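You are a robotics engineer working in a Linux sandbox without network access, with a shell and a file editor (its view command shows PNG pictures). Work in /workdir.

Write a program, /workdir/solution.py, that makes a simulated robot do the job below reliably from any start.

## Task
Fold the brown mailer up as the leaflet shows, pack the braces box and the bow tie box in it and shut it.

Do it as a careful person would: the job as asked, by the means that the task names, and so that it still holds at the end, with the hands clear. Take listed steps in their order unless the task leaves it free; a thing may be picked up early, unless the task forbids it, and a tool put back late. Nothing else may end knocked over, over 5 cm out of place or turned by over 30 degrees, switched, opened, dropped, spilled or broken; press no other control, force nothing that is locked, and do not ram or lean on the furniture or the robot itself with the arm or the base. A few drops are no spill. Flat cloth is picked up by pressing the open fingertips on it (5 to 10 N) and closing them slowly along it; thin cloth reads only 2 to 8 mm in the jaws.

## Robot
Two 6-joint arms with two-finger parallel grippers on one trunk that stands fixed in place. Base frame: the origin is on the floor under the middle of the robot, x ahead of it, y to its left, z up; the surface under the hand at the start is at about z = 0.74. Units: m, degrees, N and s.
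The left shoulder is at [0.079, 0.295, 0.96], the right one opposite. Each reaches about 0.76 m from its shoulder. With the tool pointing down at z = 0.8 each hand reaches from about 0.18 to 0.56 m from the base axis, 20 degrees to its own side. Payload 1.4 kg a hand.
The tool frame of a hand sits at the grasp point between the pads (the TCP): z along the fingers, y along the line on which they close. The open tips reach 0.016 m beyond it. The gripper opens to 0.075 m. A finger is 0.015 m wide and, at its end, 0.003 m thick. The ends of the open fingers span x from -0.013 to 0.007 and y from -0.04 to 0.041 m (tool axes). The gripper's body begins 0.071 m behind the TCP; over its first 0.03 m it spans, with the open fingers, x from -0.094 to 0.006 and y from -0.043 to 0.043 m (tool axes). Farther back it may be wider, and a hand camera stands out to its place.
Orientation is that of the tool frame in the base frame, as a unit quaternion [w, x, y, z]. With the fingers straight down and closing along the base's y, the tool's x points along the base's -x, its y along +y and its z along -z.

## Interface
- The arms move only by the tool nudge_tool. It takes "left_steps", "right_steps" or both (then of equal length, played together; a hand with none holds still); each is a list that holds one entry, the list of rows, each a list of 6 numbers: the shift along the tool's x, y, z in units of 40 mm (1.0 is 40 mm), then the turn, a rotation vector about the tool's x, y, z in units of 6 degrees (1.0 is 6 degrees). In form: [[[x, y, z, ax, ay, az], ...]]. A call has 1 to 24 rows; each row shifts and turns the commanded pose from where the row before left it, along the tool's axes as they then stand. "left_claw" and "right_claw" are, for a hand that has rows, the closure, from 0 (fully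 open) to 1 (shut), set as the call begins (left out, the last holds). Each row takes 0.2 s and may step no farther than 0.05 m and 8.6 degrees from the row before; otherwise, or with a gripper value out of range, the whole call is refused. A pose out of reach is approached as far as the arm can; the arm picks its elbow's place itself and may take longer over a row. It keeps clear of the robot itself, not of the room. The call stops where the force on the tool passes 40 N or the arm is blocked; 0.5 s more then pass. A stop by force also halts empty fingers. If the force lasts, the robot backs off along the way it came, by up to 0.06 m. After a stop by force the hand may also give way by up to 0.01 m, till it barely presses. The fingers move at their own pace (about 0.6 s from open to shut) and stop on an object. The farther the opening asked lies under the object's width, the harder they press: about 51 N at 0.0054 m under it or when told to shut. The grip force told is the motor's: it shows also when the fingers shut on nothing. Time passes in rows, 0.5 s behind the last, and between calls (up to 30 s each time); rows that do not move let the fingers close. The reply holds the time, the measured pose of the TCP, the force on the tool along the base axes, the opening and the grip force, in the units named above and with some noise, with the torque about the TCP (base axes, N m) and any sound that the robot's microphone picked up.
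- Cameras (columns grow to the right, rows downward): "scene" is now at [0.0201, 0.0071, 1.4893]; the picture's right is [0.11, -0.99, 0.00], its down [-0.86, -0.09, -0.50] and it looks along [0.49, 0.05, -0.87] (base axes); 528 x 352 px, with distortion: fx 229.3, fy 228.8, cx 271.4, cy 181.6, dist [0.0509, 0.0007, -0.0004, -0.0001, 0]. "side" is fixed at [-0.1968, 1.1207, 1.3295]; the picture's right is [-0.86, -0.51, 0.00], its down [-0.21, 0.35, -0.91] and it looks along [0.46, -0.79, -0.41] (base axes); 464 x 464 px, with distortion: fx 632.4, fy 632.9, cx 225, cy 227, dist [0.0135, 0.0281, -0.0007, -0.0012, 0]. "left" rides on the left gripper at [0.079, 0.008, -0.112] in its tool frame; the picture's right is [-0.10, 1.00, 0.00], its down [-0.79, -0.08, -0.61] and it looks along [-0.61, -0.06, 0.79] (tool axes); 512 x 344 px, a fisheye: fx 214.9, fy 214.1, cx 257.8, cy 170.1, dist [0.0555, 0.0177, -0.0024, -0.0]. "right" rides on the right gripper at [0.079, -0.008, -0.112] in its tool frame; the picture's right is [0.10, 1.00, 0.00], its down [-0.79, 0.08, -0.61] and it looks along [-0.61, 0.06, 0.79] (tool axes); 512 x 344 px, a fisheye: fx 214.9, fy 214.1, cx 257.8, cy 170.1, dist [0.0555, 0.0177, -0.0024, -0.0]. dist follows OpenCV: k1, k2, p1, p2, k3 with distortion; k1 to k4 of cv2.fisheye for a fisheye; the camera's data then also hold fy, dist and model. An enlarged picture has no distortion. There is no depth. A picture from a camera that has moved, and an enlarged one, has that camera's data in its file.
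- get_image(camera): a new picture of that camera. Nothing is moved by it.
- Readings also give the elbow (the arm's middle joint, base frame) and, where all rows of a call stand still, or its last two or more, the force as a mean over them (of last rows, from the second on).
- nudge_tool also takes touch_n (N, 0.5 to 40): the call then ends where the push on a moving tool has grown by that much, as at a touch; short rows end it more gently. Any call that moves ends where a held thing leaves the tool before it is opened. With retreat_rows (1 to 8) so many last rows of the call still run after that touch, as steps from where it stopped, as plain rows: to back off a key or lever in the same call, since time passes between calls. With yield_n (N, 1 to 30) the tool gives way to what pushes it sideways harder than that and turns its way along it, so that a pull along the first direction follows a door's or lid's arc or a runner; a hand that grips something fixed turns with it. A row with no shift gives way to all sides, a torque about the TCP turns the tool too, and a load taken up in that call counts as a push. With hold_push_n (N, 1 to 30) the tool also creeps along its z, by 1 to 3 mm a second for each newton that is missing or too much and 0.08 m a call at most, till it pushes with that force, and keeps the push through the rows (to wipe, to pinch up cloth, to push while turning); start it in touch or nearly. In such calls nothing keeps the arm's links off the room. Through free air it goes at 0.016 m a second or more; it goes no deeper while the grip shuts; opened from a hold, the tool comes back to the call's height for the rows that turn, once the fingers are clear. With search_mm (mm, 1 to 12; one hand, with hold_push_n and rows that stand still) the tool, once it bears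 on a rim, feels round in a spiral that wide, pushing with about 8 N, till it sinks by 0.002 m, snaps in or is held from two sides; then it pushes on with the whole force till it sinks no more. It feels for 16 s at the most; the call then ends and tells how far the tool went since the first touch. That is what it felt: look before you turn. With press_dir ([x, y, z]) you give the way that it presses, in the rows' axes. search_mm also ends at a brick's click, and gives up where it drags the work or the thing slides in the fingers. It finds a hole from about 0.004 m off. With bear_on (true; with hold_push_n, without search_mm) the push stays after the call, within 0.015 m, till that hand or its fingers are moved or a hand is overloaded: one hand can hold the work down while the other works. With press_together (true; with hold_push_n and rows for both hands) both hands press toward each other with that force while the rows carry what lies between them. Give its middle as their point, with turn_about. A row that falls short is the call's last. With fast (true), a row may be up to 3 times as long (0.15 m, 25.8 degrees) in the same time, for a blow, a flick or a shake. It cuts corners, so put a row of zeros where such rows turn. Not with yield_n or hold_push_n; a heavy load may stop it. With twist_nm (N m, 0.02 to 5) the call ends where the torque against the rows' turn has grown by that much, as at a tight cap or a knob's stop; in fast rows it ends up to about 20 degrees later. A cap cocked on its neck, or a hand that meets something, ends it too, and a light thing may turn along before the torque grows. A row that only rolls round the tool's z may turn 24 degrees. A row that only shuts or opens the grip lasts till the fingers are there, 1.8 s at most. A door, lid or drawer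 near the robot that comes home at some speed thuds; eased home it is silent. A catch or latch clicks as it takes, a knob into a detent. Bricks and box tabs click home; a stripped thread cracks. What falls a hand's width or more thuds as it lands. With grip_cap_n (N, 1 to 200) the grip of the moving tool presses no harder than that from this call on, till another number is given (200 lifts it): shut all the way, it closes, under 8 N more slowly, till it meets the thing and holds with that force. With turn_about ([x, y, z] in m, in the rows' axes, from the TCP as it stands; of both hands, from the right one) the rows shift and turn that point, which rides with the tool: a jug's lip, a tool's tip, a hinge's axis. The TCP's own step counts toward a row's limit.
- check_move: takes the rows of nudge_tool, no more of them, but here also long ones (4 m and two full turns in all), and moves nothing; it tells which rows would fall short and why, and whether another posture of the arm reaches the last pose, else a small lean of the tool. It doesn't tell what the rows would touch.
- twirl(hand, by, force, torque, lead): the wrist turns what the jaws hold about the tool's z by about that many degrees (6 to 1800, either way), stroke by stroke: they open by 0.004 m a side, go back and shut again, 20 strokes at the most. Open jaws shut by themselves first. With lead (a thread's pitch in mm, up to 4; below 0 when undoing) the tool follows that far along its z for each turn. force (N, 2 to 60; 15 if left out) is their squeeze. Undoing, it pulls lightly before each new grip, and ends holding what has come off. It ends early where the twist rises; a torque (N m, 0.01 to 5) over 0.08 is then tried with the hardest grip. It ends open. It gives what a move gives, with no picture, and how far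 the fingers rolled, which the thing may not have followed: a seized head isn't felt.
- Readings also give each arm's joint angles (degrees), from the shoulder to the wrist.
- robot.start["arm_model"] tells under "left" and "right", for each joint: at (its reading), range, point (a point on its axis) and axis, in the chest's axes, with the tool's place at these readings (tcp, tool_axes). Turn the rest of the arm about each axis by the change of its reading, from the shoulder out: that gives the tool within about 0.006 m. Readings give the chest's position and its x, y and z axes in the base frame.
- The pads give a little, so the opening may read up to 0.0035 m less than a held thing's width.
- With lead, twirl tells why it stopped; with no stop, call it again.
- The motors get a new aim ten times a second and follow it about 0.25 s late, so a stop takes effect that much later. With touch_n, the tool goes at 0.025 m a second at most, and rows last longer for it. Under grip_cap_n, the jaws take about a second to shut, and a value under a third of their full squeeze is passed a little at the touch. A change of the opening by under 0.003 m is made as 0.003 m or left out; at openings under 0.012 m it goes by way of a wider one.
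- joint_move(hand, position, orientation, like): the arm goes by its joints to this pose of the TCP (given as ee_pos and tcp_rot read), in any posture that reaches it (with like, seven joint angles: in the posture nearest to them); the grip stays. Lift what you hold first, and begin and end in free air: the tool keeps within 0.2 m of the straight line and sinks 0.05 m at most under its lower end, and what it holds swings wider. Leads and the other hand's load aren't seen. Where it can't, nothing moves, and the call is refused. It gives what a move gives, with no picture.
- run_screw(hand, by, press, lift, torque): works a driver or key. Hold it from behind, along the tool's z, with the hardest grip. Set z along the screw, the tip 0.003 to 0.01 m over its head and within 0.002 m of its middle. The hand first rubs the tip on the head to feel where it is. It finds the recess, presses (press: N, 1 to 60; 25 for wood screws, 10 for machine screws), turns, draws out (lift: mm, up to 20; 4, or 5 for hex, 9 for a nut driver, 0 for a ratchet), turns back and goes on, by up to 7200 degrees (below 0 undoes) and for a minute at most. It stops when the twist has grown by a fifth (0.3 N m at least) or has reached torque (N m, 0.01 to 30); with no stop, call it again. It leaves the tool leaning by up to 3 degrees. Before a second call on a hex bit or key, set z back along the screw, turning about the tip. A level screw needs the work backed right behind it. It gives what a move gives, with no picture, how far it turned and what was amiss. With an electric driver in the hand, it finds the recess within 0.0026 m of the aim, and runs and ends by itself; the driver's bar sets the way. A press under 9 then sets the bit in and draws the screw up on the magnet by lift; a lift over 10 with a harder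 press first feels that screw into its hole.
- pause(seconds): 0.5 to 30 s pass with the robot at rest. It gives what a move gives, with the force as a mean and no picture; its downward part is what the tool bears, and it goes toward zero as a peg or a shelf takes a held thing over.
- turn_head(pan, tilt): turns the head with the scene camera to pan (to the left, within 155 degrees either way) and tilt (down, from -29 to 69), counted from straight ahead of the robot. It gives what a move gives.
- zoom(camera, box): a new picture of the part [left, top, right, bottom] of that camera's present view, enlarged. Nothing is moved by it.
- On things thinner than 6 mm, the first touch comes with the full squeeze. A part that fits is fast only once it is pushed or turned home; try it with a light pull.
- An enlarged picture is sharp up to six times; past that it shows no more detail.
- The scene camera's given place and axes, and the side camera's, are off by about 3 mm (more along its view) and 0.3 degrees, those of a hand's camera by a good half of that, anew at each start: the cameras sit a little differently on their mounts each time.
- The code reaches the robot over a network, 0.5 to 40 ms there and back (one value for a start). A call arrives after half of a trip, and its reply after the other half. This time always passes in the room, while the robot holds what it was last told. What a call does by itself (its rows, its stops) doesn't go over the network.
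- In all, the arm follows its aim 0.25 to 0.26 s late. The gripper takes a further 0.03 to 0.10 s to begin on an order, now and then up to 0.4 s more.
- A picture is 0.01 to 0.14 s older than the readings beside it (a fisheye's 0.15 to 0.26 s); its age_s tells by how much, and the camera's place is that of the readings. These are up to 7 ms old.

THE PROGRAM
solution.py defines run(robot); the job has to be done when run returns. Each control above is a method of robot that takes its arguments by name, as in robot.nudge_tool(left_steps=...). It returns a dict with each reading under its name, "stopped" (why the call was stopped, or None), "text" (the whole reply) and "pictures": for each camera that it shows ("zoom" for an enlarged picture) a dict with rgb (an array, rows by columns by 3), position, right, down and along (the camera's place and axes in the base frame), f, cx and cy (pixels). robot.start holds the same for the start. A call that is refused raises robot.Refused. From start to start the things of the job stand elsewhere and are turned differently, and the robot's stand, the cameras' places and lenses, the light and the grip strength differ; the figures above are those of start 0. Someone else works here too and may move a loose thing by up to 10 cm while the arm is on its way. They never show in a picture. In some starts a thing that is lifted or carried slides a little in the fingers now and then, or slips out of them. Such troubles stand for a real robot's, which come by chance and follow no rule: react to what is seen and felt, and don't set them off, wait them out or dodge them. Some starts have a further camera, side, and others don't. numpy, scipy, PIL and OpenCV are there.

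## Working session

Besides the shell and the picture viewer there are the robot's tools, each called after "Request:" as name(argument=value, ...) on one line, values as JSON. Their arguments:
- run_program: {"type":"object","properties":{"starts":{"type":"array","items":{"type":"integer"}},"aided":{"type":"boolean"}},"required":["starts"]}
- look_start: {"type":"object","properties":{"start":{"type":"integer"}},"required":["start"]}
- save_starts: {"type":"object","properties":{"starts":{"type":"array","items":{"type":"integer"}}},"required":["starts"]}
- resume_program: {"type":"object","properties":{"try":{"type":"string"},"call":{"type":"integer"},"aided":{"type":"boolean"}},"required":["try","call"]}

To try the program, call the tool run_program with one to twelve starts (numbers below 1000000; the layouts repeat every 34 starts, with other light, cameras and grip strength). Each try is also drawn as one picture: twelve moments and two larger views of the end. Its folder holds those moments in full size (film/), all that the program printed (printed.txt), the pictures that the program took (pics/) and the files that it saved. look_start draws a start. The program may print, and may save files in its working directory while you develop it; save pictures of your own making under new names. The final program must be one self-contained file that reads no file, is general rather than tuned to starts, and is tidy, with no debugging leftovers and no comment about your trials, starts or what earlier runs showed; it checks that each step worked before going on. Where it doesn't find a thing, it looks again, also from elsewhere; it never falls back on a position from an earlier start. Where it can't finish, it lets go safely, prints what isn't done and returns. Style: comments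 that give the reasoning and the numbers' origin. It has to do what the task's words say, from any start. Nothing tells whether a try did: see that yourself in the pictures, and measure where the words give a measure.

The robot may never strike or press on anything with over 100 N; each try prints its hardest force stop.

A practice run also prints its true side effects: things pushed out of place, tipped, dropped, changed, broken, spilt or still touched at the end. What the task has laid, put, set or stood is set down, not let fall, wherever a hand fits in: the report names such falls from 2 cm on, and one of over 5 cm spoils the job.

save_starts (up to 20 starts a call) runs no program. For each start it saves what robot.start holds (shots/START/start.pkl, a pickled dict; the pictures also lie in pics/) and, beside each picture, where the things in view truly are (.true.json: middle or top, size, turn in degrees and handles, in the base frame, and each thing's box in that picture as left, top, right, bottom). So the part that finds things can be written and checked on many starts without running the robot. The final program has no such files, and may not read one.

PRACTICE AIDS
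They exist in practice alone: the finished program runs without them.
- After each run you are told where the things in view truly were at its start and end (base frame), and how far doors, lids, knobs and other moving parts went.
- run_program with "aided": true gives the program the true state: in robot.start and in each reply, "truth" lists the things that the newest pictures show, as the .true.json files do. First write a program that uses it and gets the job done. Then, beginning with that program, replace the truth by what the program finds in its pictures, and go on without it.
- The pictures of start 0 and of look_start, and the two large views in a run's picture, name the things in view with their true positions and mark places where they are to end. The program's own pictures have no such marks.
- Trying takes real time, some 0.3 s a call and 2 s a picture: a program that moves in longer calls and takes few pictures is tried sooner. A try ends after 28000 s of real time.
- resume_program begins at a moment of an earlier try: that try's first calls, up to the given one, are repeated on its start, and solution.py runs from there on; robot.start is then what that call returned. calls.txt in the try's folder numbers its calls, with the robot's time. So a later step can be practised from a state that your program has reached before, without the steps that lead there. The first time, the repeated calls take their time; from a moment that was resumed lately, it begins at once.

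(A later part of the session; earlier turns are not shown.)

```bash
cd /workdir; cat src/fold.py
```

```text
from job import *
# ---
def on_panel(panel, point, folds):
    """Where a point of the flat blank's right half lies at these crease angles."""
    return panel_poses(folds)[panel] * point


class Folder(Job):
    def hold(self, hand, point, tilt, lean, roll=92, gap=0, force=28, height=CARD):
        """Presses the card on the table with the finger ends."""
        def way(z, force=0):
            return self.way(hand, (*point, height + z), tilt, lean, roll=roll, push=-force * UP)

        self.approach(hand, way(12), gap, back=113 - height, up=20)
        self.go(hand, way(0), way(-2, force), step=5)
        log('  hold', self.finger_place(hand), self.arms[hand].force)  # DEV

    def release(self, hand):
        self.withdraw(hand, back=max(50, 860 - self.arms[hand].pose.p[2]), up=20)

    def wait(self, seconds):
        self.hands.call("pause", seconds=seconds)

    def finger_place(self, hand, finger=0):
        """Where the finger ends are in the mailer's frame, mirrored for the left hand; finger as in way."""
        s = SIDE[hand]
        return self.box.inv() * (self.arms[hand].pose * (TIP - (0, s * finger, 0))) * (s, 1, 1)

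    def on_flap(self, hand, outer, bend, depth=28, lean=15, y=0):
        """The waypoint with a side flap's inner wall between the jaws, its outer wall raised and its top bent so far."""
        folds = {"right outer wall": outer, "right wall top": bend - min(bend / 2, 12), "right inner wall": min(bend / 2, 12)}
        return self.way(hand, on_panel("right inner wall", (217 - depth, y, CARD / 2), folds), 90 - outer - bend, lean)

    def scoop_side(self, hand):
        """Gets the edge of a side flap that lies flat between the jaws."""
        def edge(out, z, tilt=8, push=0, down=0):
            return self.way(hand, origin + (out, 0, z), tilt, 15 * ramp(tilt, 10, 55), push=(-push, 0, -down), finger=30)

        origin = vec(217, 0, 0)
        self.approach(hand, edge(12, 15), gap=60)
        self.go(hand, edge(12, -6), step=4)
        origin[2] = self.finger_place(hand, 30)[2]
        for lift in range(2):
            self.go(hand, edge(8, 0, down=1.5), edge(-3, 0, push=4, down=1.5), step=2)
            origin[0] = self.finger_place(hand, 30)[0]
            self.go(hand, edge(0, 0, push=4.5), edge(-2, 26, 3, 4), step=3)
            log('  lifted', origin, T('ro', 'rt', 'ri', 'lo', 'lt', 'li'))  # DEV
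            if not lift:
                self.go(hand, edge(0, 3, push=3), edge(8, 0), step=3)
        self.go(hand, edge(-4, 26, 30, 4), edge(-11, 26, 45, 2), edge(-28, 22, 55), step=4, turn=4)

    def pinch_side(self, hand, **grip):
        for _ in range(4):
            if self.folds.get(hand + " wall top", 0) < 10:
                self.scoop_side(hand)
            else:
                self.approach(hand, self.way(hand, (232, 0, 4), 55, 15, finger=30), gap=60)
                self.go(hand, self.way(hand, (189, 0, 4), 55, 15, finger=30), step=8)
            self.go(hand, self.on_flap(hand, 8, 27, **grip), gap=14, step=8)
            self.go(hand, self.on_flap(hand, 8, 27, **grip), gap=0, grip_cap_n=200)
            log('  pinched', self.arms[hand].gap, T('ro', 'rt', 'ri', 'lo', 'lt', 'li'))  # DEV
            if 1 < self.arms[hand].gap < 4:
                return
            self.go(hand, self.arms[hand].aim, gap=24)
            self.withdraw(hand)
        raise Stopped(f"the {hand} side flap could not be picked up")

    def cock_side(self, hand):
        self.release(OTHER[hand])
        self.hold(OTHER[hand], (-132, 0), 40, 5)
        self.go(hand, *[self.on_flap(hand, 7, b) for b in (35, 50, 65)], step=8)
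        self.wait(2)
        log('  cocked', T('ro', 'rt', 'ri', 'lo', 'lt', 'li'))  # DEV
        self.go(hand, *[self.on_flap(hand, 0, b) for b in (55, 35)], step=8)
        self.folds[hand + " wall top"] = 27

    def let_go_side(self, hand):
        self.go(hand, self.arms[hand].aim, gap=10)
        self.go(hand, self.on_flap(hand, 0, 30))
        self.go(hand, self.on_flap(hand, 0, 30), gap=24)
        self.withdraw(hand)

    def start_wall(self, wall):
        """The left hand keeps the wall on the table while the right tips the floor up by its side flap."""
        s = 1 if wall == "back" else -1
        grip = self.on_flap("right", 0, 38, lean=8 + 22 * s, y=10)[0]

        def tipped(*angles):
            return [turn_about(self.box * (0, s * 56.5, CARD / 2), self.box.R @ (-s * a, 0, 0)) * grip for a in angles]

        self.go("right", grip, gap=14)
        self.hold("left", (-10, s * 76), 20, 3)
        self.go("right", grip, gap=0)
        self.go("right", *tipped(*range(8, 65, 8)), step=10)
        self.wait(4)
        log('  tipped', T('F', 'B', 'lid', 'ro', 'rt', 'ri'))  # DEV
        self.go("right", *tipped(50, 38, 26), step=15)
        self.release("left")
        self.go("right", *tipped(12, 0), step=10)
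        self.folds[wall] = 26
        log('  set', T('F', 'B', 'lid', 'ro', 'rt', 'ri'))  # DEV

    def start_walls(self):
        self.hold("left", (25, 5), 20, 3, force=18)
        self.pinch_side("right")
        self.cock_side("right")
        self.release("left")
        for wall, place in (("front", self.work_place()), ("back", self.work_place(372))):
            if not self.lies_at(place):
                self.shift_blank(place)
            self.start_wall(wall)
        self.let_go_side("right")
        log('  free', T('F', 'B'))  # DEV

    def shift_blank(self, goal):
        grip = self.arms["right"].aim
        end = goal * self.box.inv() * grip
        self.go("right", grip.shifted(4 * UP), end.shifted(4 * UP), end, step=10, turn=2)
        self.box = goal

    def carry_blank(self, goal):
        self.pinch_side("right")
        self.go("right", self.on_flap("right", 0, 35))
        self.shift_blank(goal)
        self.let_go_side("right")
        self.track()

    def fold_back(self):
        def behind(angle, force=0, out=0, radius=None):
            t, folds = ramp(angle, 32, 136), {"back": angle, "lid": 12 * ramp(angle, 30, 55) * (force > 0) * (radius is None)}
            push = rot((min(angle + 20, 168), 0, 0)) @ (force * UP)
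            spot = on_panel("lid", (62 + out, 56.5 + (radius or 175 - 62 * t), -4), folds)
            return self.way("left", spot, 62 - 14 * t - out / 8, yaw=14 - 39 * t + out / 5, roll=20 * t - 20, push=push)

        start = self.folds["back"] - 8
        self.hold("right", (148, -5), 48, 0, gap=70)
        self.approach("left", behind(start, out=45))
        self.go("left", behind(start), *[behind(a, 2 + 2 * ramp(a, 100, 137)) for a in np.linspace(start + 8, 137, 12)], step=12)
        self.go("left", behind(132, 4, radius=80), behind(134, 7, radius=46), behind(145, 14, radius=46), behind(153, 22, radius=46), step=8)
        self.wait(13)
        log('  bent', self.finger_place('left'), self.arms['left'].force, T('B', 'lid', 'lw', 'rw', 'rbe', 'ro'))  # DEV
        self.go("left", behind(135, radius=46), *[behind(a) for a in (115, 100, 85, 75)], behind(75, out=85), step=20)
        self.withdraw("left")
        self.release("right")
        self.folds.update({"back": 89, "left back ear": -22, "right back ear": -22})
        self.track()
        log('  set', T('F', 'B', 'lid', 'lw', 'rw', 'rbe'))  # DEV

    def fold_front(self):
        def behind(angle, force=0, radius=46):
            t = ramp(angle, 30, 137)
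            spot = on_panel("front", (64, -56.5 - radius, -3), {"front": angle})
            return self.way("left", spot, 42 + 19 * t, yaw=55 - 25 * t, roll=140 - 135 * t, push=rot((-angle - 15, 0, 0)) @ (force * UP))

        self.hold("right", (8, 25), 22, 16, 105)
        self.approach("left", behind(8, radius=62), back=20, up=80)
        self.go("left", behind(8, radius=50), *[behind(a, 5 * ramp(a, 10, 40) + 2 * ramp(a, 100, 137)) for a in np.linspace(15, 137, 12)],
                behind(145, 14), behind(153, 22), step=6)
        self.wait(13)
        log('  bent', self.finger_place('left'), self.arms['left'].force, T('F', 'lfe', 'rfe'))  # DEV
        self.go("left", *[behind(a) for a in (135, 115, 95, 78)], step=15)
        self.withdraw("left", back=10, up=80)
        self.release("right")
        self.folds.update({"front": 89, "left front ear": -22, "right front ear": -22})
        self.track()
        log('  set', T('F', 'B', 'lid', 'lfe', 'rfe'))  # DEV

    def fold_ear(self, hand, wall):
        ear, s = f"right {wall} ear", 1 if wall == "back" else -1
        first, last = {"front": ((41, 80, 12), (60, 10, 19)), "back": ((52, -20, 20), (57, 32, 0))}[wall]

        def behind(angle, force=0, out=0):
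            frame = panel_poses({wall: self.folds[wall] + force, ear: angle})[ear]
            tilt, yaw, roll = first + (vec(*last) - first) * ramp(angle, 0, 135)
            return self.way(hand, frame * (89.8 + 37, s * (56.5 + 17), -3) + (out, 0, 0), tilt, 0, yaw, roll, frame.R @ (force * UP))

        self.approach(hand, behind(-45, out=32), back=25, up=50)
        self.go(hand, behind(-45), *[behind(a, 3.5 * ramp(a, -20, 10)) for a in np.linspace(-20, 142, 11)], step=8)
        self.wait(7)
        log('  bent', T(hand[0] + wall[0] + 'e', 'F', 'B'))  # DEV
        self.go(hand, *[behind(a) for a in (115, 90, 65)], step=12)
        self.withdraw(hand, back=40, up=50)
        self.folds[f"{hand} {wall} ear"], self.folds[wall] = 84, 81

    def straighten(self, hand, wall):
        """Pushing an ear past square has leant its wall outward, where the crease's friction keeps it."""
        s, stance, back = {"front": (-1, (48, 0, 85, 30), 20), "back": (1, (68, 0, -10, 10), 60)}[wall]

        def behind(angle, out=0, force=0):
            frame = panel_poses({wall: angle})[wall]
            return self.way(hand, frame * (76 + out, s * (56.5 + 41), -5), *stance, frame.R @ (force * UP))

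        self.approach(hand, behind(60, 25), back=back, up=55 - back / 2)
        self.go(hand, behind(60), behind(80, 0, 1), behind(95, 0, 3), step=6)
        log('  pushed', T('F', 'B'))  # DEV
        self.go(hand, behind(70), behind(70, 25), step=12)
        self.withdraw(hand, back=back, up=55 - back / 2)
        self.folds[wall] = 89

    def fold_ears(self, wall):
        for hand in HANDS:
            self.hold(OTHER[hand], (20, 32), 14, 24)
            self.fold_ear(hand, wall)
            if hand == "right":
                self.straighten(hand, wall)
            self.release(OTHER[hand])
        self.track()
        log('  set', T('F', 'B', 'lfe', 'rfe', 'lbe', 'rbe', 'lw', 'rw'))  # DEV

    def raise_side(self, hand):
        grip = dict(lean=30, y=-12)
        if hand == "right":
            self.hold("left", (28, 28), 32, 20, force=20)
        else:
            self.grip_side("right", 21, 33)
        self.pinch_side(hand, **grip)
        self.go(hand, *[self.on_flap(hand, a, 30 - a / 4.5, **grip) for a in range(20, 81, 12)], step=10)
        self.wait(4)
        log('  raised', T(*[hand[0] + k for k in ('o', 't', 'i', 'fe', 'be')], 'F', 'B'))  # DEV
        bend = self.folds.get(hand + " wall top", 0)
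        self.go(hand, *[self.on_flap(hand, a, bend, **grip) for a in (60, 42)], step=12)
        self.go(hand, self.arms[hand].aim, gap=20)
        self.go(hand, self.on_flap(hand, 42, bend, depth=-25, **grip), step=15)
        log('  let go', T(*[hand[0] + k for k in ('o', 't', 'i', 'fe', 'be')], 'F', 'B'))  # DEV
        self.folds[hand + " outer wall"] = 42

    def roll_side(self, hand):
        def spot(outer, bend, radius, off=0):
            top = min(bend * 0.9, 92)
            frame = panel_poses({"right outer wall": outer, "right wall top": top, "right inner wall": bend - top})["right inner wall"]
            return frame * (161.1 + radius, 0, -off), frame.R @ UP

        def over(outer, bend, radius, gap, off=0, force=0):
            point, inward = spot(outer, bend, radius, off)
            tilt = np.interp(outer + bend, (40, 80, 180, 250), (56, 33, 20, 0))
            return self.way(hand, point, tilt, 33, push=force * inward, finger=-gap / 2)

        outer, bend = self.folds[hand + " outer wall"], self.folds.get(hand + " wall top", 0)
        self.go(hand, over(outer, bend, 84, 20, 26), over(outer, bend, 32, 20, 18), over(55, 28, 32, 20, 3, 3), gap=20, step=12)
        self.go(hand, *[over(o, b, 32, 62, 3, 3) for o, b in ((72, 34), (90, 40), (90, 55), (90, 72))], over(90, 90, 38, 62, 0, 4),
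                gap=62, step=8)
        for bend in (100, 112, 124, 136, 148, 160):
            gap = 97 - spot(90, bend, 42)[0][0]
            self.go(hand, over(90, bend, 42, gap, 0, 3 * ramp(bend, 170, 100)), gap=gap, step=5)
        log('  rolled', T(*[hand[0] + k for k in ('o', 't', 'i', 'fe', 'be')], 'F', 'B'))  # DEV

    def lock_side(self, hand):
        k = [hand[0] + k for k in ('o', 't', 'i')]  # DEV
        clicks = self.hands.clicks
        for gap, y, lean in ((25, 5, 38), (20, 15, 44), (16, 25, 50)):
            self.go(hand, self.way(hand, (96 - gap / 2, y, 26), 0, lean), gap=gap, step=6)
        for gap, force in ((13, 0), (11.5, 8), (11.5, 14), (12.5, 8), (11.5, 20)):
            self.go(hand, self.on_side_wall(hand, 24, 0, 28, 50), gap=gap, step=5)
            if self.hands.clicks > clicks + 1:
                break
            self.go(hand, self.on_side_wall(hand, 10, 2, 28, 50), self.on_side_wall(hand, 8, 14, 28, 50), step=3)
            log('  pressed', self.arms[hand].gap, self.finger_place(hand), self.arms[hand].force, A(*k), T('F', 'B'), self.hands.clicks - clicks)  # DEV
            if force and self.hands.clicks <= clicks + 1:
                self.go(hand, self.on_side_wall(hand, 8, 14, 28, 50), gap=0, grip_cap_n=force)
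                self.wait(1)
                self.go(hand, self.on_side_wall(hand, 8, 14, 28, 50), gap=gap)
                log('  squeezed', force, self.arms[hand].gap, self.finger_place(hand), A(*k), self.hands.clicks - clicks)  # DEV
            if self.hands.clicks > clicks + 1:
                break
        else:
            raise Stopped(f"the {hand} wall's tabs did not click home")
        self.go(hand, self.on_side_wall(hand, 24, 0, 28, 50), gap=16)
        self.let_go_wall(hand)
        log('  away', T(*k))  # DEV
        self.folds.update({f"{hand} {name}": 90 for name in ("outer wall", "wall top", "inner wall", "front ear", "back ear")})
        if hand == "left":
            self.let_go_wall("right")
        else:
            self.release("left")
        self.track()
        log('  set', A(*k), T('F', 'B'))  # DEV

    def on_side_wall(self, hand, height=21, force=0, y=0, lean=33):
        return self.way(hand, (90.5, y, height), 0, lean, push=-force * UP)

    def grip_side(self, hand, height=42, lean=48):
        self.approach(hand, self.on_side_wall(hand, height, 0, -14, lean), gap=30, back=25, up=45, out=60)
        self.go(hand, self.arms[hand].aim, gap=0, grip_cap_n=200)
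        self.go(hand, self.on_side_wall(hand, height, 15, -14, lean))
        log('  grip', self.arms[hand].gap, self.finger_place(hand), T())  # DEV

    def let_go_wall(self, hand):
        self.go(hand, self.arms[hand].aim)
        self.go(hand, self.arms[hand].aim, gap=30)
        self.withdraw(hand, back=25, up=45, out=60)

    def fold_wing(self, hand):
        def behind(angle, force=0, out=0, gap=60):
            """The near finger behind the wing; the far one ends up behind the lid."""
            lid = self.folds.get("lid", 0) + np.interp(angle, (0, 30, 90, 127, 140), (0, 7, 2, -4, 0)) * (force > 0)
            frame = panel_poses({"back": 89, "lid": lid, "right wing": angle})["right wing"]
            pose, push = self.way(hand, frame * (82 + 36, 117.5 + 45, -2) + (out, 0, 0), 59, 0, -3, -90, frame.R @ (force * UP))
            return pose.shifted(self.box.R @ (0, gap / 2, 0)), push

        k = ('B', 'lid', 'tuck', hand[0] + 'w')  # DEV
        self.grip_side(OTHER[hand])
        self.approach(hand, behind(-25, out=35), gap=60, back=30, up=15)
        self.go(hand, behind(-25), *[behind(a, 1 + 3 * ramp(a, 0, 20)) for a in np.linspace(0, 127, 9)], step=8)
        log('  pushed', T(*k))  # DEV
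        for angle, gap in ((137, 42), (147, 29), (160, 14)):
            self.go(hand, behind(angle, 2, gap=gap), gap=gap, step=5)
            log('  ', gap, self.arms[hand].gap, self.finger_place(hand), T(*k))  # DEV
        self.wait(7)
        log('  bent', T(*k))  # DEV
        self.go(hand, behind(127), *[behind(a) for a in (100, 70)], gap=60, step=12)
        self.folds[hand + " wing"] = 94
        self.withdraw(hand, back=60, up=20)
        self.let_go_wall(OTHER[hand])
        self.track()
        log('  set', T(*k))  # DEV

    def fold_tuck(self):
        def pinch(lid, tuck):
            frame = self.box * panel_poses({"back": 89, "lid": lid, "tuck": tuck})["tuck"]
            R = frame.R @ axes((-cos(54), -sin(54), 0), (sin(54), -cos(54), 0))
            return Pose(frame * (10, 227.2 + 33, CARD / 2) - R @ TIP, R)

        self.grip_side("left")
        self.approach("right", (pinch(0, 0), np.zeros(3)), gap=40, back=60, up=20)
        self.go("right", pinch(0, 0), gap=0, grip_cap_n=200)
        log('  pinched', self.arms["right"].gap, T('B', 'lid', 'tuck'))  # DEV
        self.go("right", *[pinch(-80 * ramp(a, 0, 110), a) for a in np.linspace(12, 146, 12)], step=10)
        log('  bent', T('B', 'lid', 'tuck', 'rw', 'lw'))  # DEV
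        self.wait(7)
        log('  bent', T('B', 'lid', 'tuck', 'rw', 'lw'))  # DEV
        self.go("right", pinch(-70, 125), pinch(-58, 105), pinch(-45, 85), step=10)
        self.go("right", pinch(-45, 85), gap=24)
        self.folds.update(lid=-45, tuck=85)
        self.withdraw("right", back=60, up=20)
        self.let_go_wall("left")
        self.track()
        log('  set', T('B', 'lid', 'tuck', 'rw', 'lw'))  # DEV

    def carry_box(self, goal):
        self.grip_side("right")
        grip = self.on_side_wall("right", 42, 0, -14, 48)[0]
        end = goal * self.box.inv() * grip
        self.go("right", grip, grip.shifted(3 * UP), end.shifted(3 * UP), end, step=10, turn=2)
        self.box = goal
        self.let_go_wall("right")
        self.track()
```

```bash
cd /workdir; cat src/pack.py dev/harness.py
```

```text
from fold import *
# ---
class Packer(Folder):
    def pack(self, name, height):
        for _ in range(4):
            self.find_goods(name)
            side = 230 * np.sign((self.box.inv() * self.goods[name].p)[0])
            stops = [(side, -15, 16), (side, -15, 82), (0, -15, 82), (0, 3, 82), (0, 3, height + 10), (0, 3, height + 1)]
            hand, grasp, route = self.pick(name, [[self.box * Pose(stop, rot((4, 0, 0))) for stop in stops]])
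            arm, ways = self.arms[hand], [stop * grasp for stop in route]
            done = (self.carry(hand, name, arm.aim.shifted(16 * UP), *ways[:4], step=20)
                    and self.carry(hand, name, ways[4], (ways[5], -2 * UP), step=6))
            log('  down', done, hand, arm.gap, self.finger_place(hand), T(), R.T[name]['centre'], R.T[name]['tilt'])  # DEV
            self.go(hand, arm.aim, gap=GOODS[name][1] + 7)
            high = arm.aim.shifted((ways[3].p[2] + 20 - arm.aim.p[2]) * UP)
            self.go(hand, high, *[way.shifted(20 * UP) for way in ways[2:0:-1] if abs(self.finger_place(hand)[0]) < 150], step=15)
            self.rest(hand)
            self.track()
            log('  packed', T(), R.T[name]['centre'], R.T[name]['tilt'], R.T[name]['yaw'])  # DEV
            if done:
                return
        raise Stopped(f"the {name} could not be packed")

    def fork(self, lid, radius, gap=75, lean=14, push=(0, 0, 0)):
        """The far finger behind the lid, the near one in front of the tuck flap."""
        frame = panel_poses({"back": 89, "lid": lid})["lid"]
        spot = frame * (5, 117.5 + radius, 0)
        if lid < lean:
            spot = frame * (5, 227.2, 0) + (109.7 - radius) * vec(0, sin(lean), -cos(lean))
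        pose, push = self.way("right", spot, 15, lean, roll=90, push=push)
        return pose.shifted(self.box.R @ rot((0, 15, 0)) @ rot((lean, 0, 0)) @ (0, -gap / 2, 0)), push

    def close_lid(self):
        k = ('B', 'lid', 'tuck', 'rw', 'lw', 'F')  # DEV
        arm = self.arms["right"]
        self.hold("left", (88, -22), 42, 6, roll=0, force=24, height=64)
        handsnap("left", 's_hold', (-90, -20, 64), 50)  # DEV
        if self.finger_place("left")[2] < 48:
            raise Stopped("the hand slipped off the side wall")
        pose, push = self.fork(self.folds["lid"] - 3, 92)
        self.approach("right", (pose.shifted(self.box.R @ (0, 10, 0)), push), gap=75, back=70, up=35)
        self.go("right", *[self.fork(lid, radius, 75, lean, (0, -2, -2 * sin(lid))) for lid, radius, lean in
                           ((-26, 85, 12), (0, 85, 8), (15, 88, 2), (30, 88, -2), (44, 84, -2), (50, 68, 5))], step=10)
        log('  over', T(*k), arm.force)  # DEV
        offset = np.zeros(3)
        for lid, radius, gap, lean, pull in ((50, 67, 58, 9, 1), (50, 66, 44, 14, 0), (59, 58, 44, 14, 0), (68, 52, 47, 12, 0),
                                             (73, 54, 54, 5, 0), (77, 54, 64, 0, 0), (82, 54, 75, -3, 0)):
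            pose, push = self.fork(lid, radius, gap, lean, (0, -pull, -4))
            self.go("right", (pose.shifted(offset), push), gap=gap, step=6)
            miss = pose * TIP - arm.pose * TIP
            offset[:2] += 0.7 * miss[:2]
            log('  ', lid, T(*k), arm.force, round(arm.gap), miss)  # DEV
        self.release("left")
        self.go("right", self.fork(90, 54, 75, -5, -14 * UP), step=6)
        self.wait(3)
        self.folds.update(lid=90, tuck=90)
        self.withdraw("right", back=30, up=70)
        self.track()
        snap('s_shut', 'scene', P=(0, 0, 60), rad=130)  # DEV
        log('  end', T(*k))  # DEV
import sys,os,pickle,re,builtins; sys.path[:0]=['/workdir/src','/workdir/dev']
import dbg
from dbg import log,Spy,start_no
from pack import *
def drive(robot,steps,resume=None):
    """steps: names of Job methods or functions of the job; resume=(try,checkpoint)"""
    r=Spy(robot); builtins.log=log; builtins.R=r
    if resume:
        n,j=pickle.load(open(f'/workdir/runs/{resume[0]}/ck_{resume[1]}.pkl','rb')); r.n=n; j.hands.robot=r; j.__class__=Packer
        if 'dry' in os.getcwd(): robot.load(j)
    else: j=Packer(r)
    builtins.J=j
    if 'dry' in os.getcwd():
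        import drypatch; drypatch.patch(Job)
    for st in steps:
        f,a=(st[0],st[1:]) if isinstance(st,tuple) else (st,())
        name='_'.join([f if isinstance(f,str) else f.__name__,*map(str,a)]).replace(' ','')
        try: getattr(j,f)(*a) if isinstance(f,str) else f(j,*a)
        except (Stopped,robot.Refused) as e:
            import traceback; log('STOPPED',name,e,[f'{x.name}:{x.lineno}' for x in traceback.extract_tb(e.__traceback__)][1:-1]); 
            if 'dry' in os.getcwd(): print('STOPPED',name,e,[f'{x.name}:{x.lineno}' for x in traceback.extract_tb(e.__traceback__)][1:-1])
            return
        for ss,_ in getattr(j,'series',[]):
            for s_ in ss: s_.cam=None
        j.hands.robot=None; w=j.wide; j.wide=slim(w); pickle.dump((r.n,j),open(f'ck_{name}.pkl','wb')); j.hands.robot=r; j.wide=w
        log('==',name,'call',r.n,'t',round(r.last.get('time',0)))
def A(*ks): return ' '.join(f"{k}={R.a(k):.1f}" for k in ks if any(dbg.AB.get(n)==k for n in R.T))
def handsnap(hand,name,P,rad):
    if 'dry' in os.getcwd(): return
    s=J.hand_view(hand); c=s.cam; P=J.box*vec(*P); u,v=c.project(P)[0]; r=rad*c.f[0]/np.linalg.norm(P-c.pose.p); H,W=c.rgb.shape[:2]
    p=R.zoom(camera=hand,box=[float(max(0,u-1.5*r)),float(max(0,v-r)),float(min(W,u+1.5*r)),float(min(H,v+r))])['pictures']['zoom']; cv2.imwrite(name+'.png',p['rgb'][:,:,::-1])
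def T(*ks):
    t=R.T.get('brown mailer')
    return (f"[{t['centre'][0]*1000:.0f},{t['centre'][1]*1000:.0f},{t['centre'][2]*1000-741:.0f} y{t['yaw']:.0f} t{t['tilt']}] " if t else '')+' '.join(f"{k}={R.a(k):.0f}" for k in ks if any(dbg.AB.get(n)==k for n in R.T))
def snap(name,cam='side',P=(0,0,50),rad=170):
    if cam=='side' and 'side' not in R.start['pictures']: cam='scene'
    if 'dry' not in os.getcwd(): R.snap(cam,None if cam in HANDS else J.box*vec(*P),rad,name)
builtins.T=T; builtins.A=A; builtins.snap=snap
def cheat(j,off=(7.5,-3)):
    if 'dry' in os.getcwd(): return
    R.get_image(camera='scene'); t=R.T['brown mailer']; j.box=on_table(t['centre'][0]*1000+off[0],t['centre'][1]*1000+off[1],t['yaw'])
builtins.handsnap=handsnap
def DUMP(j,cam):
    t=R.T.get('brown mailer')
    if not t: return
    pickle.dump(dict(rgb=cam.rgb,f=cam.f,centre=cam.centre,pose=cam.pose,box=j.box,folds=dict(j.folds),true=t,seen=list(R.seen),
        angles={n.replace('front wall','front').replace('back wall','back').replace('lid wing','wing').replace('tuck flap','tuck'):R.T[n]['now'] for n in R.T if n in dbg.AB},
        goods={n:R.T.get(n) for n in GOODS}),open(f'd_{R.n:03d}.pkl','wb'))
builtins.DUMP=DUMP

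def slim(c):
    import copy; c=copy.copy(c); c.green_red=c.blue_red=c.table=c.looks_like=None; return c
def to(j,x,formed=0):
    goal=on_table(x,0,-90)
    for _ in range(3):
        if j.lies_at(goal): return
        (j.carry_box if formed else j.carry_blank)(goal)
def side(j,h): j.raise_side(h); j.roll_side(h); j.lock_side(h)
def recal(j): j.calibrate()
ALL=['survey','calibrate',('park','braces box'),('park','bow tie box'),'place_blank',recal,'start_walls','fold_back',(to,440),'fold_front',('fold_ears','front'),(to,372),('fold_ears','back'),
     (side,'right'),(to,373,2),(side,'left'),(to,385,1),('fold_wing','right'),('fold_wing','left'),(to,384,1),'fold_tuck',('pack','braces box',3),('pack','bow tie box',21),'close_lid']
ALL.remove((to,373,2))
def after(name):
    names=['_'.join([f if isinstance(f,str) else f.__name__,*map(str,a)]).replace(' ','') for f,*a in [s if isinstance(s,tuple) else (s,) for s in ALL]]
    return ALL[names.index(name)+1:]
```

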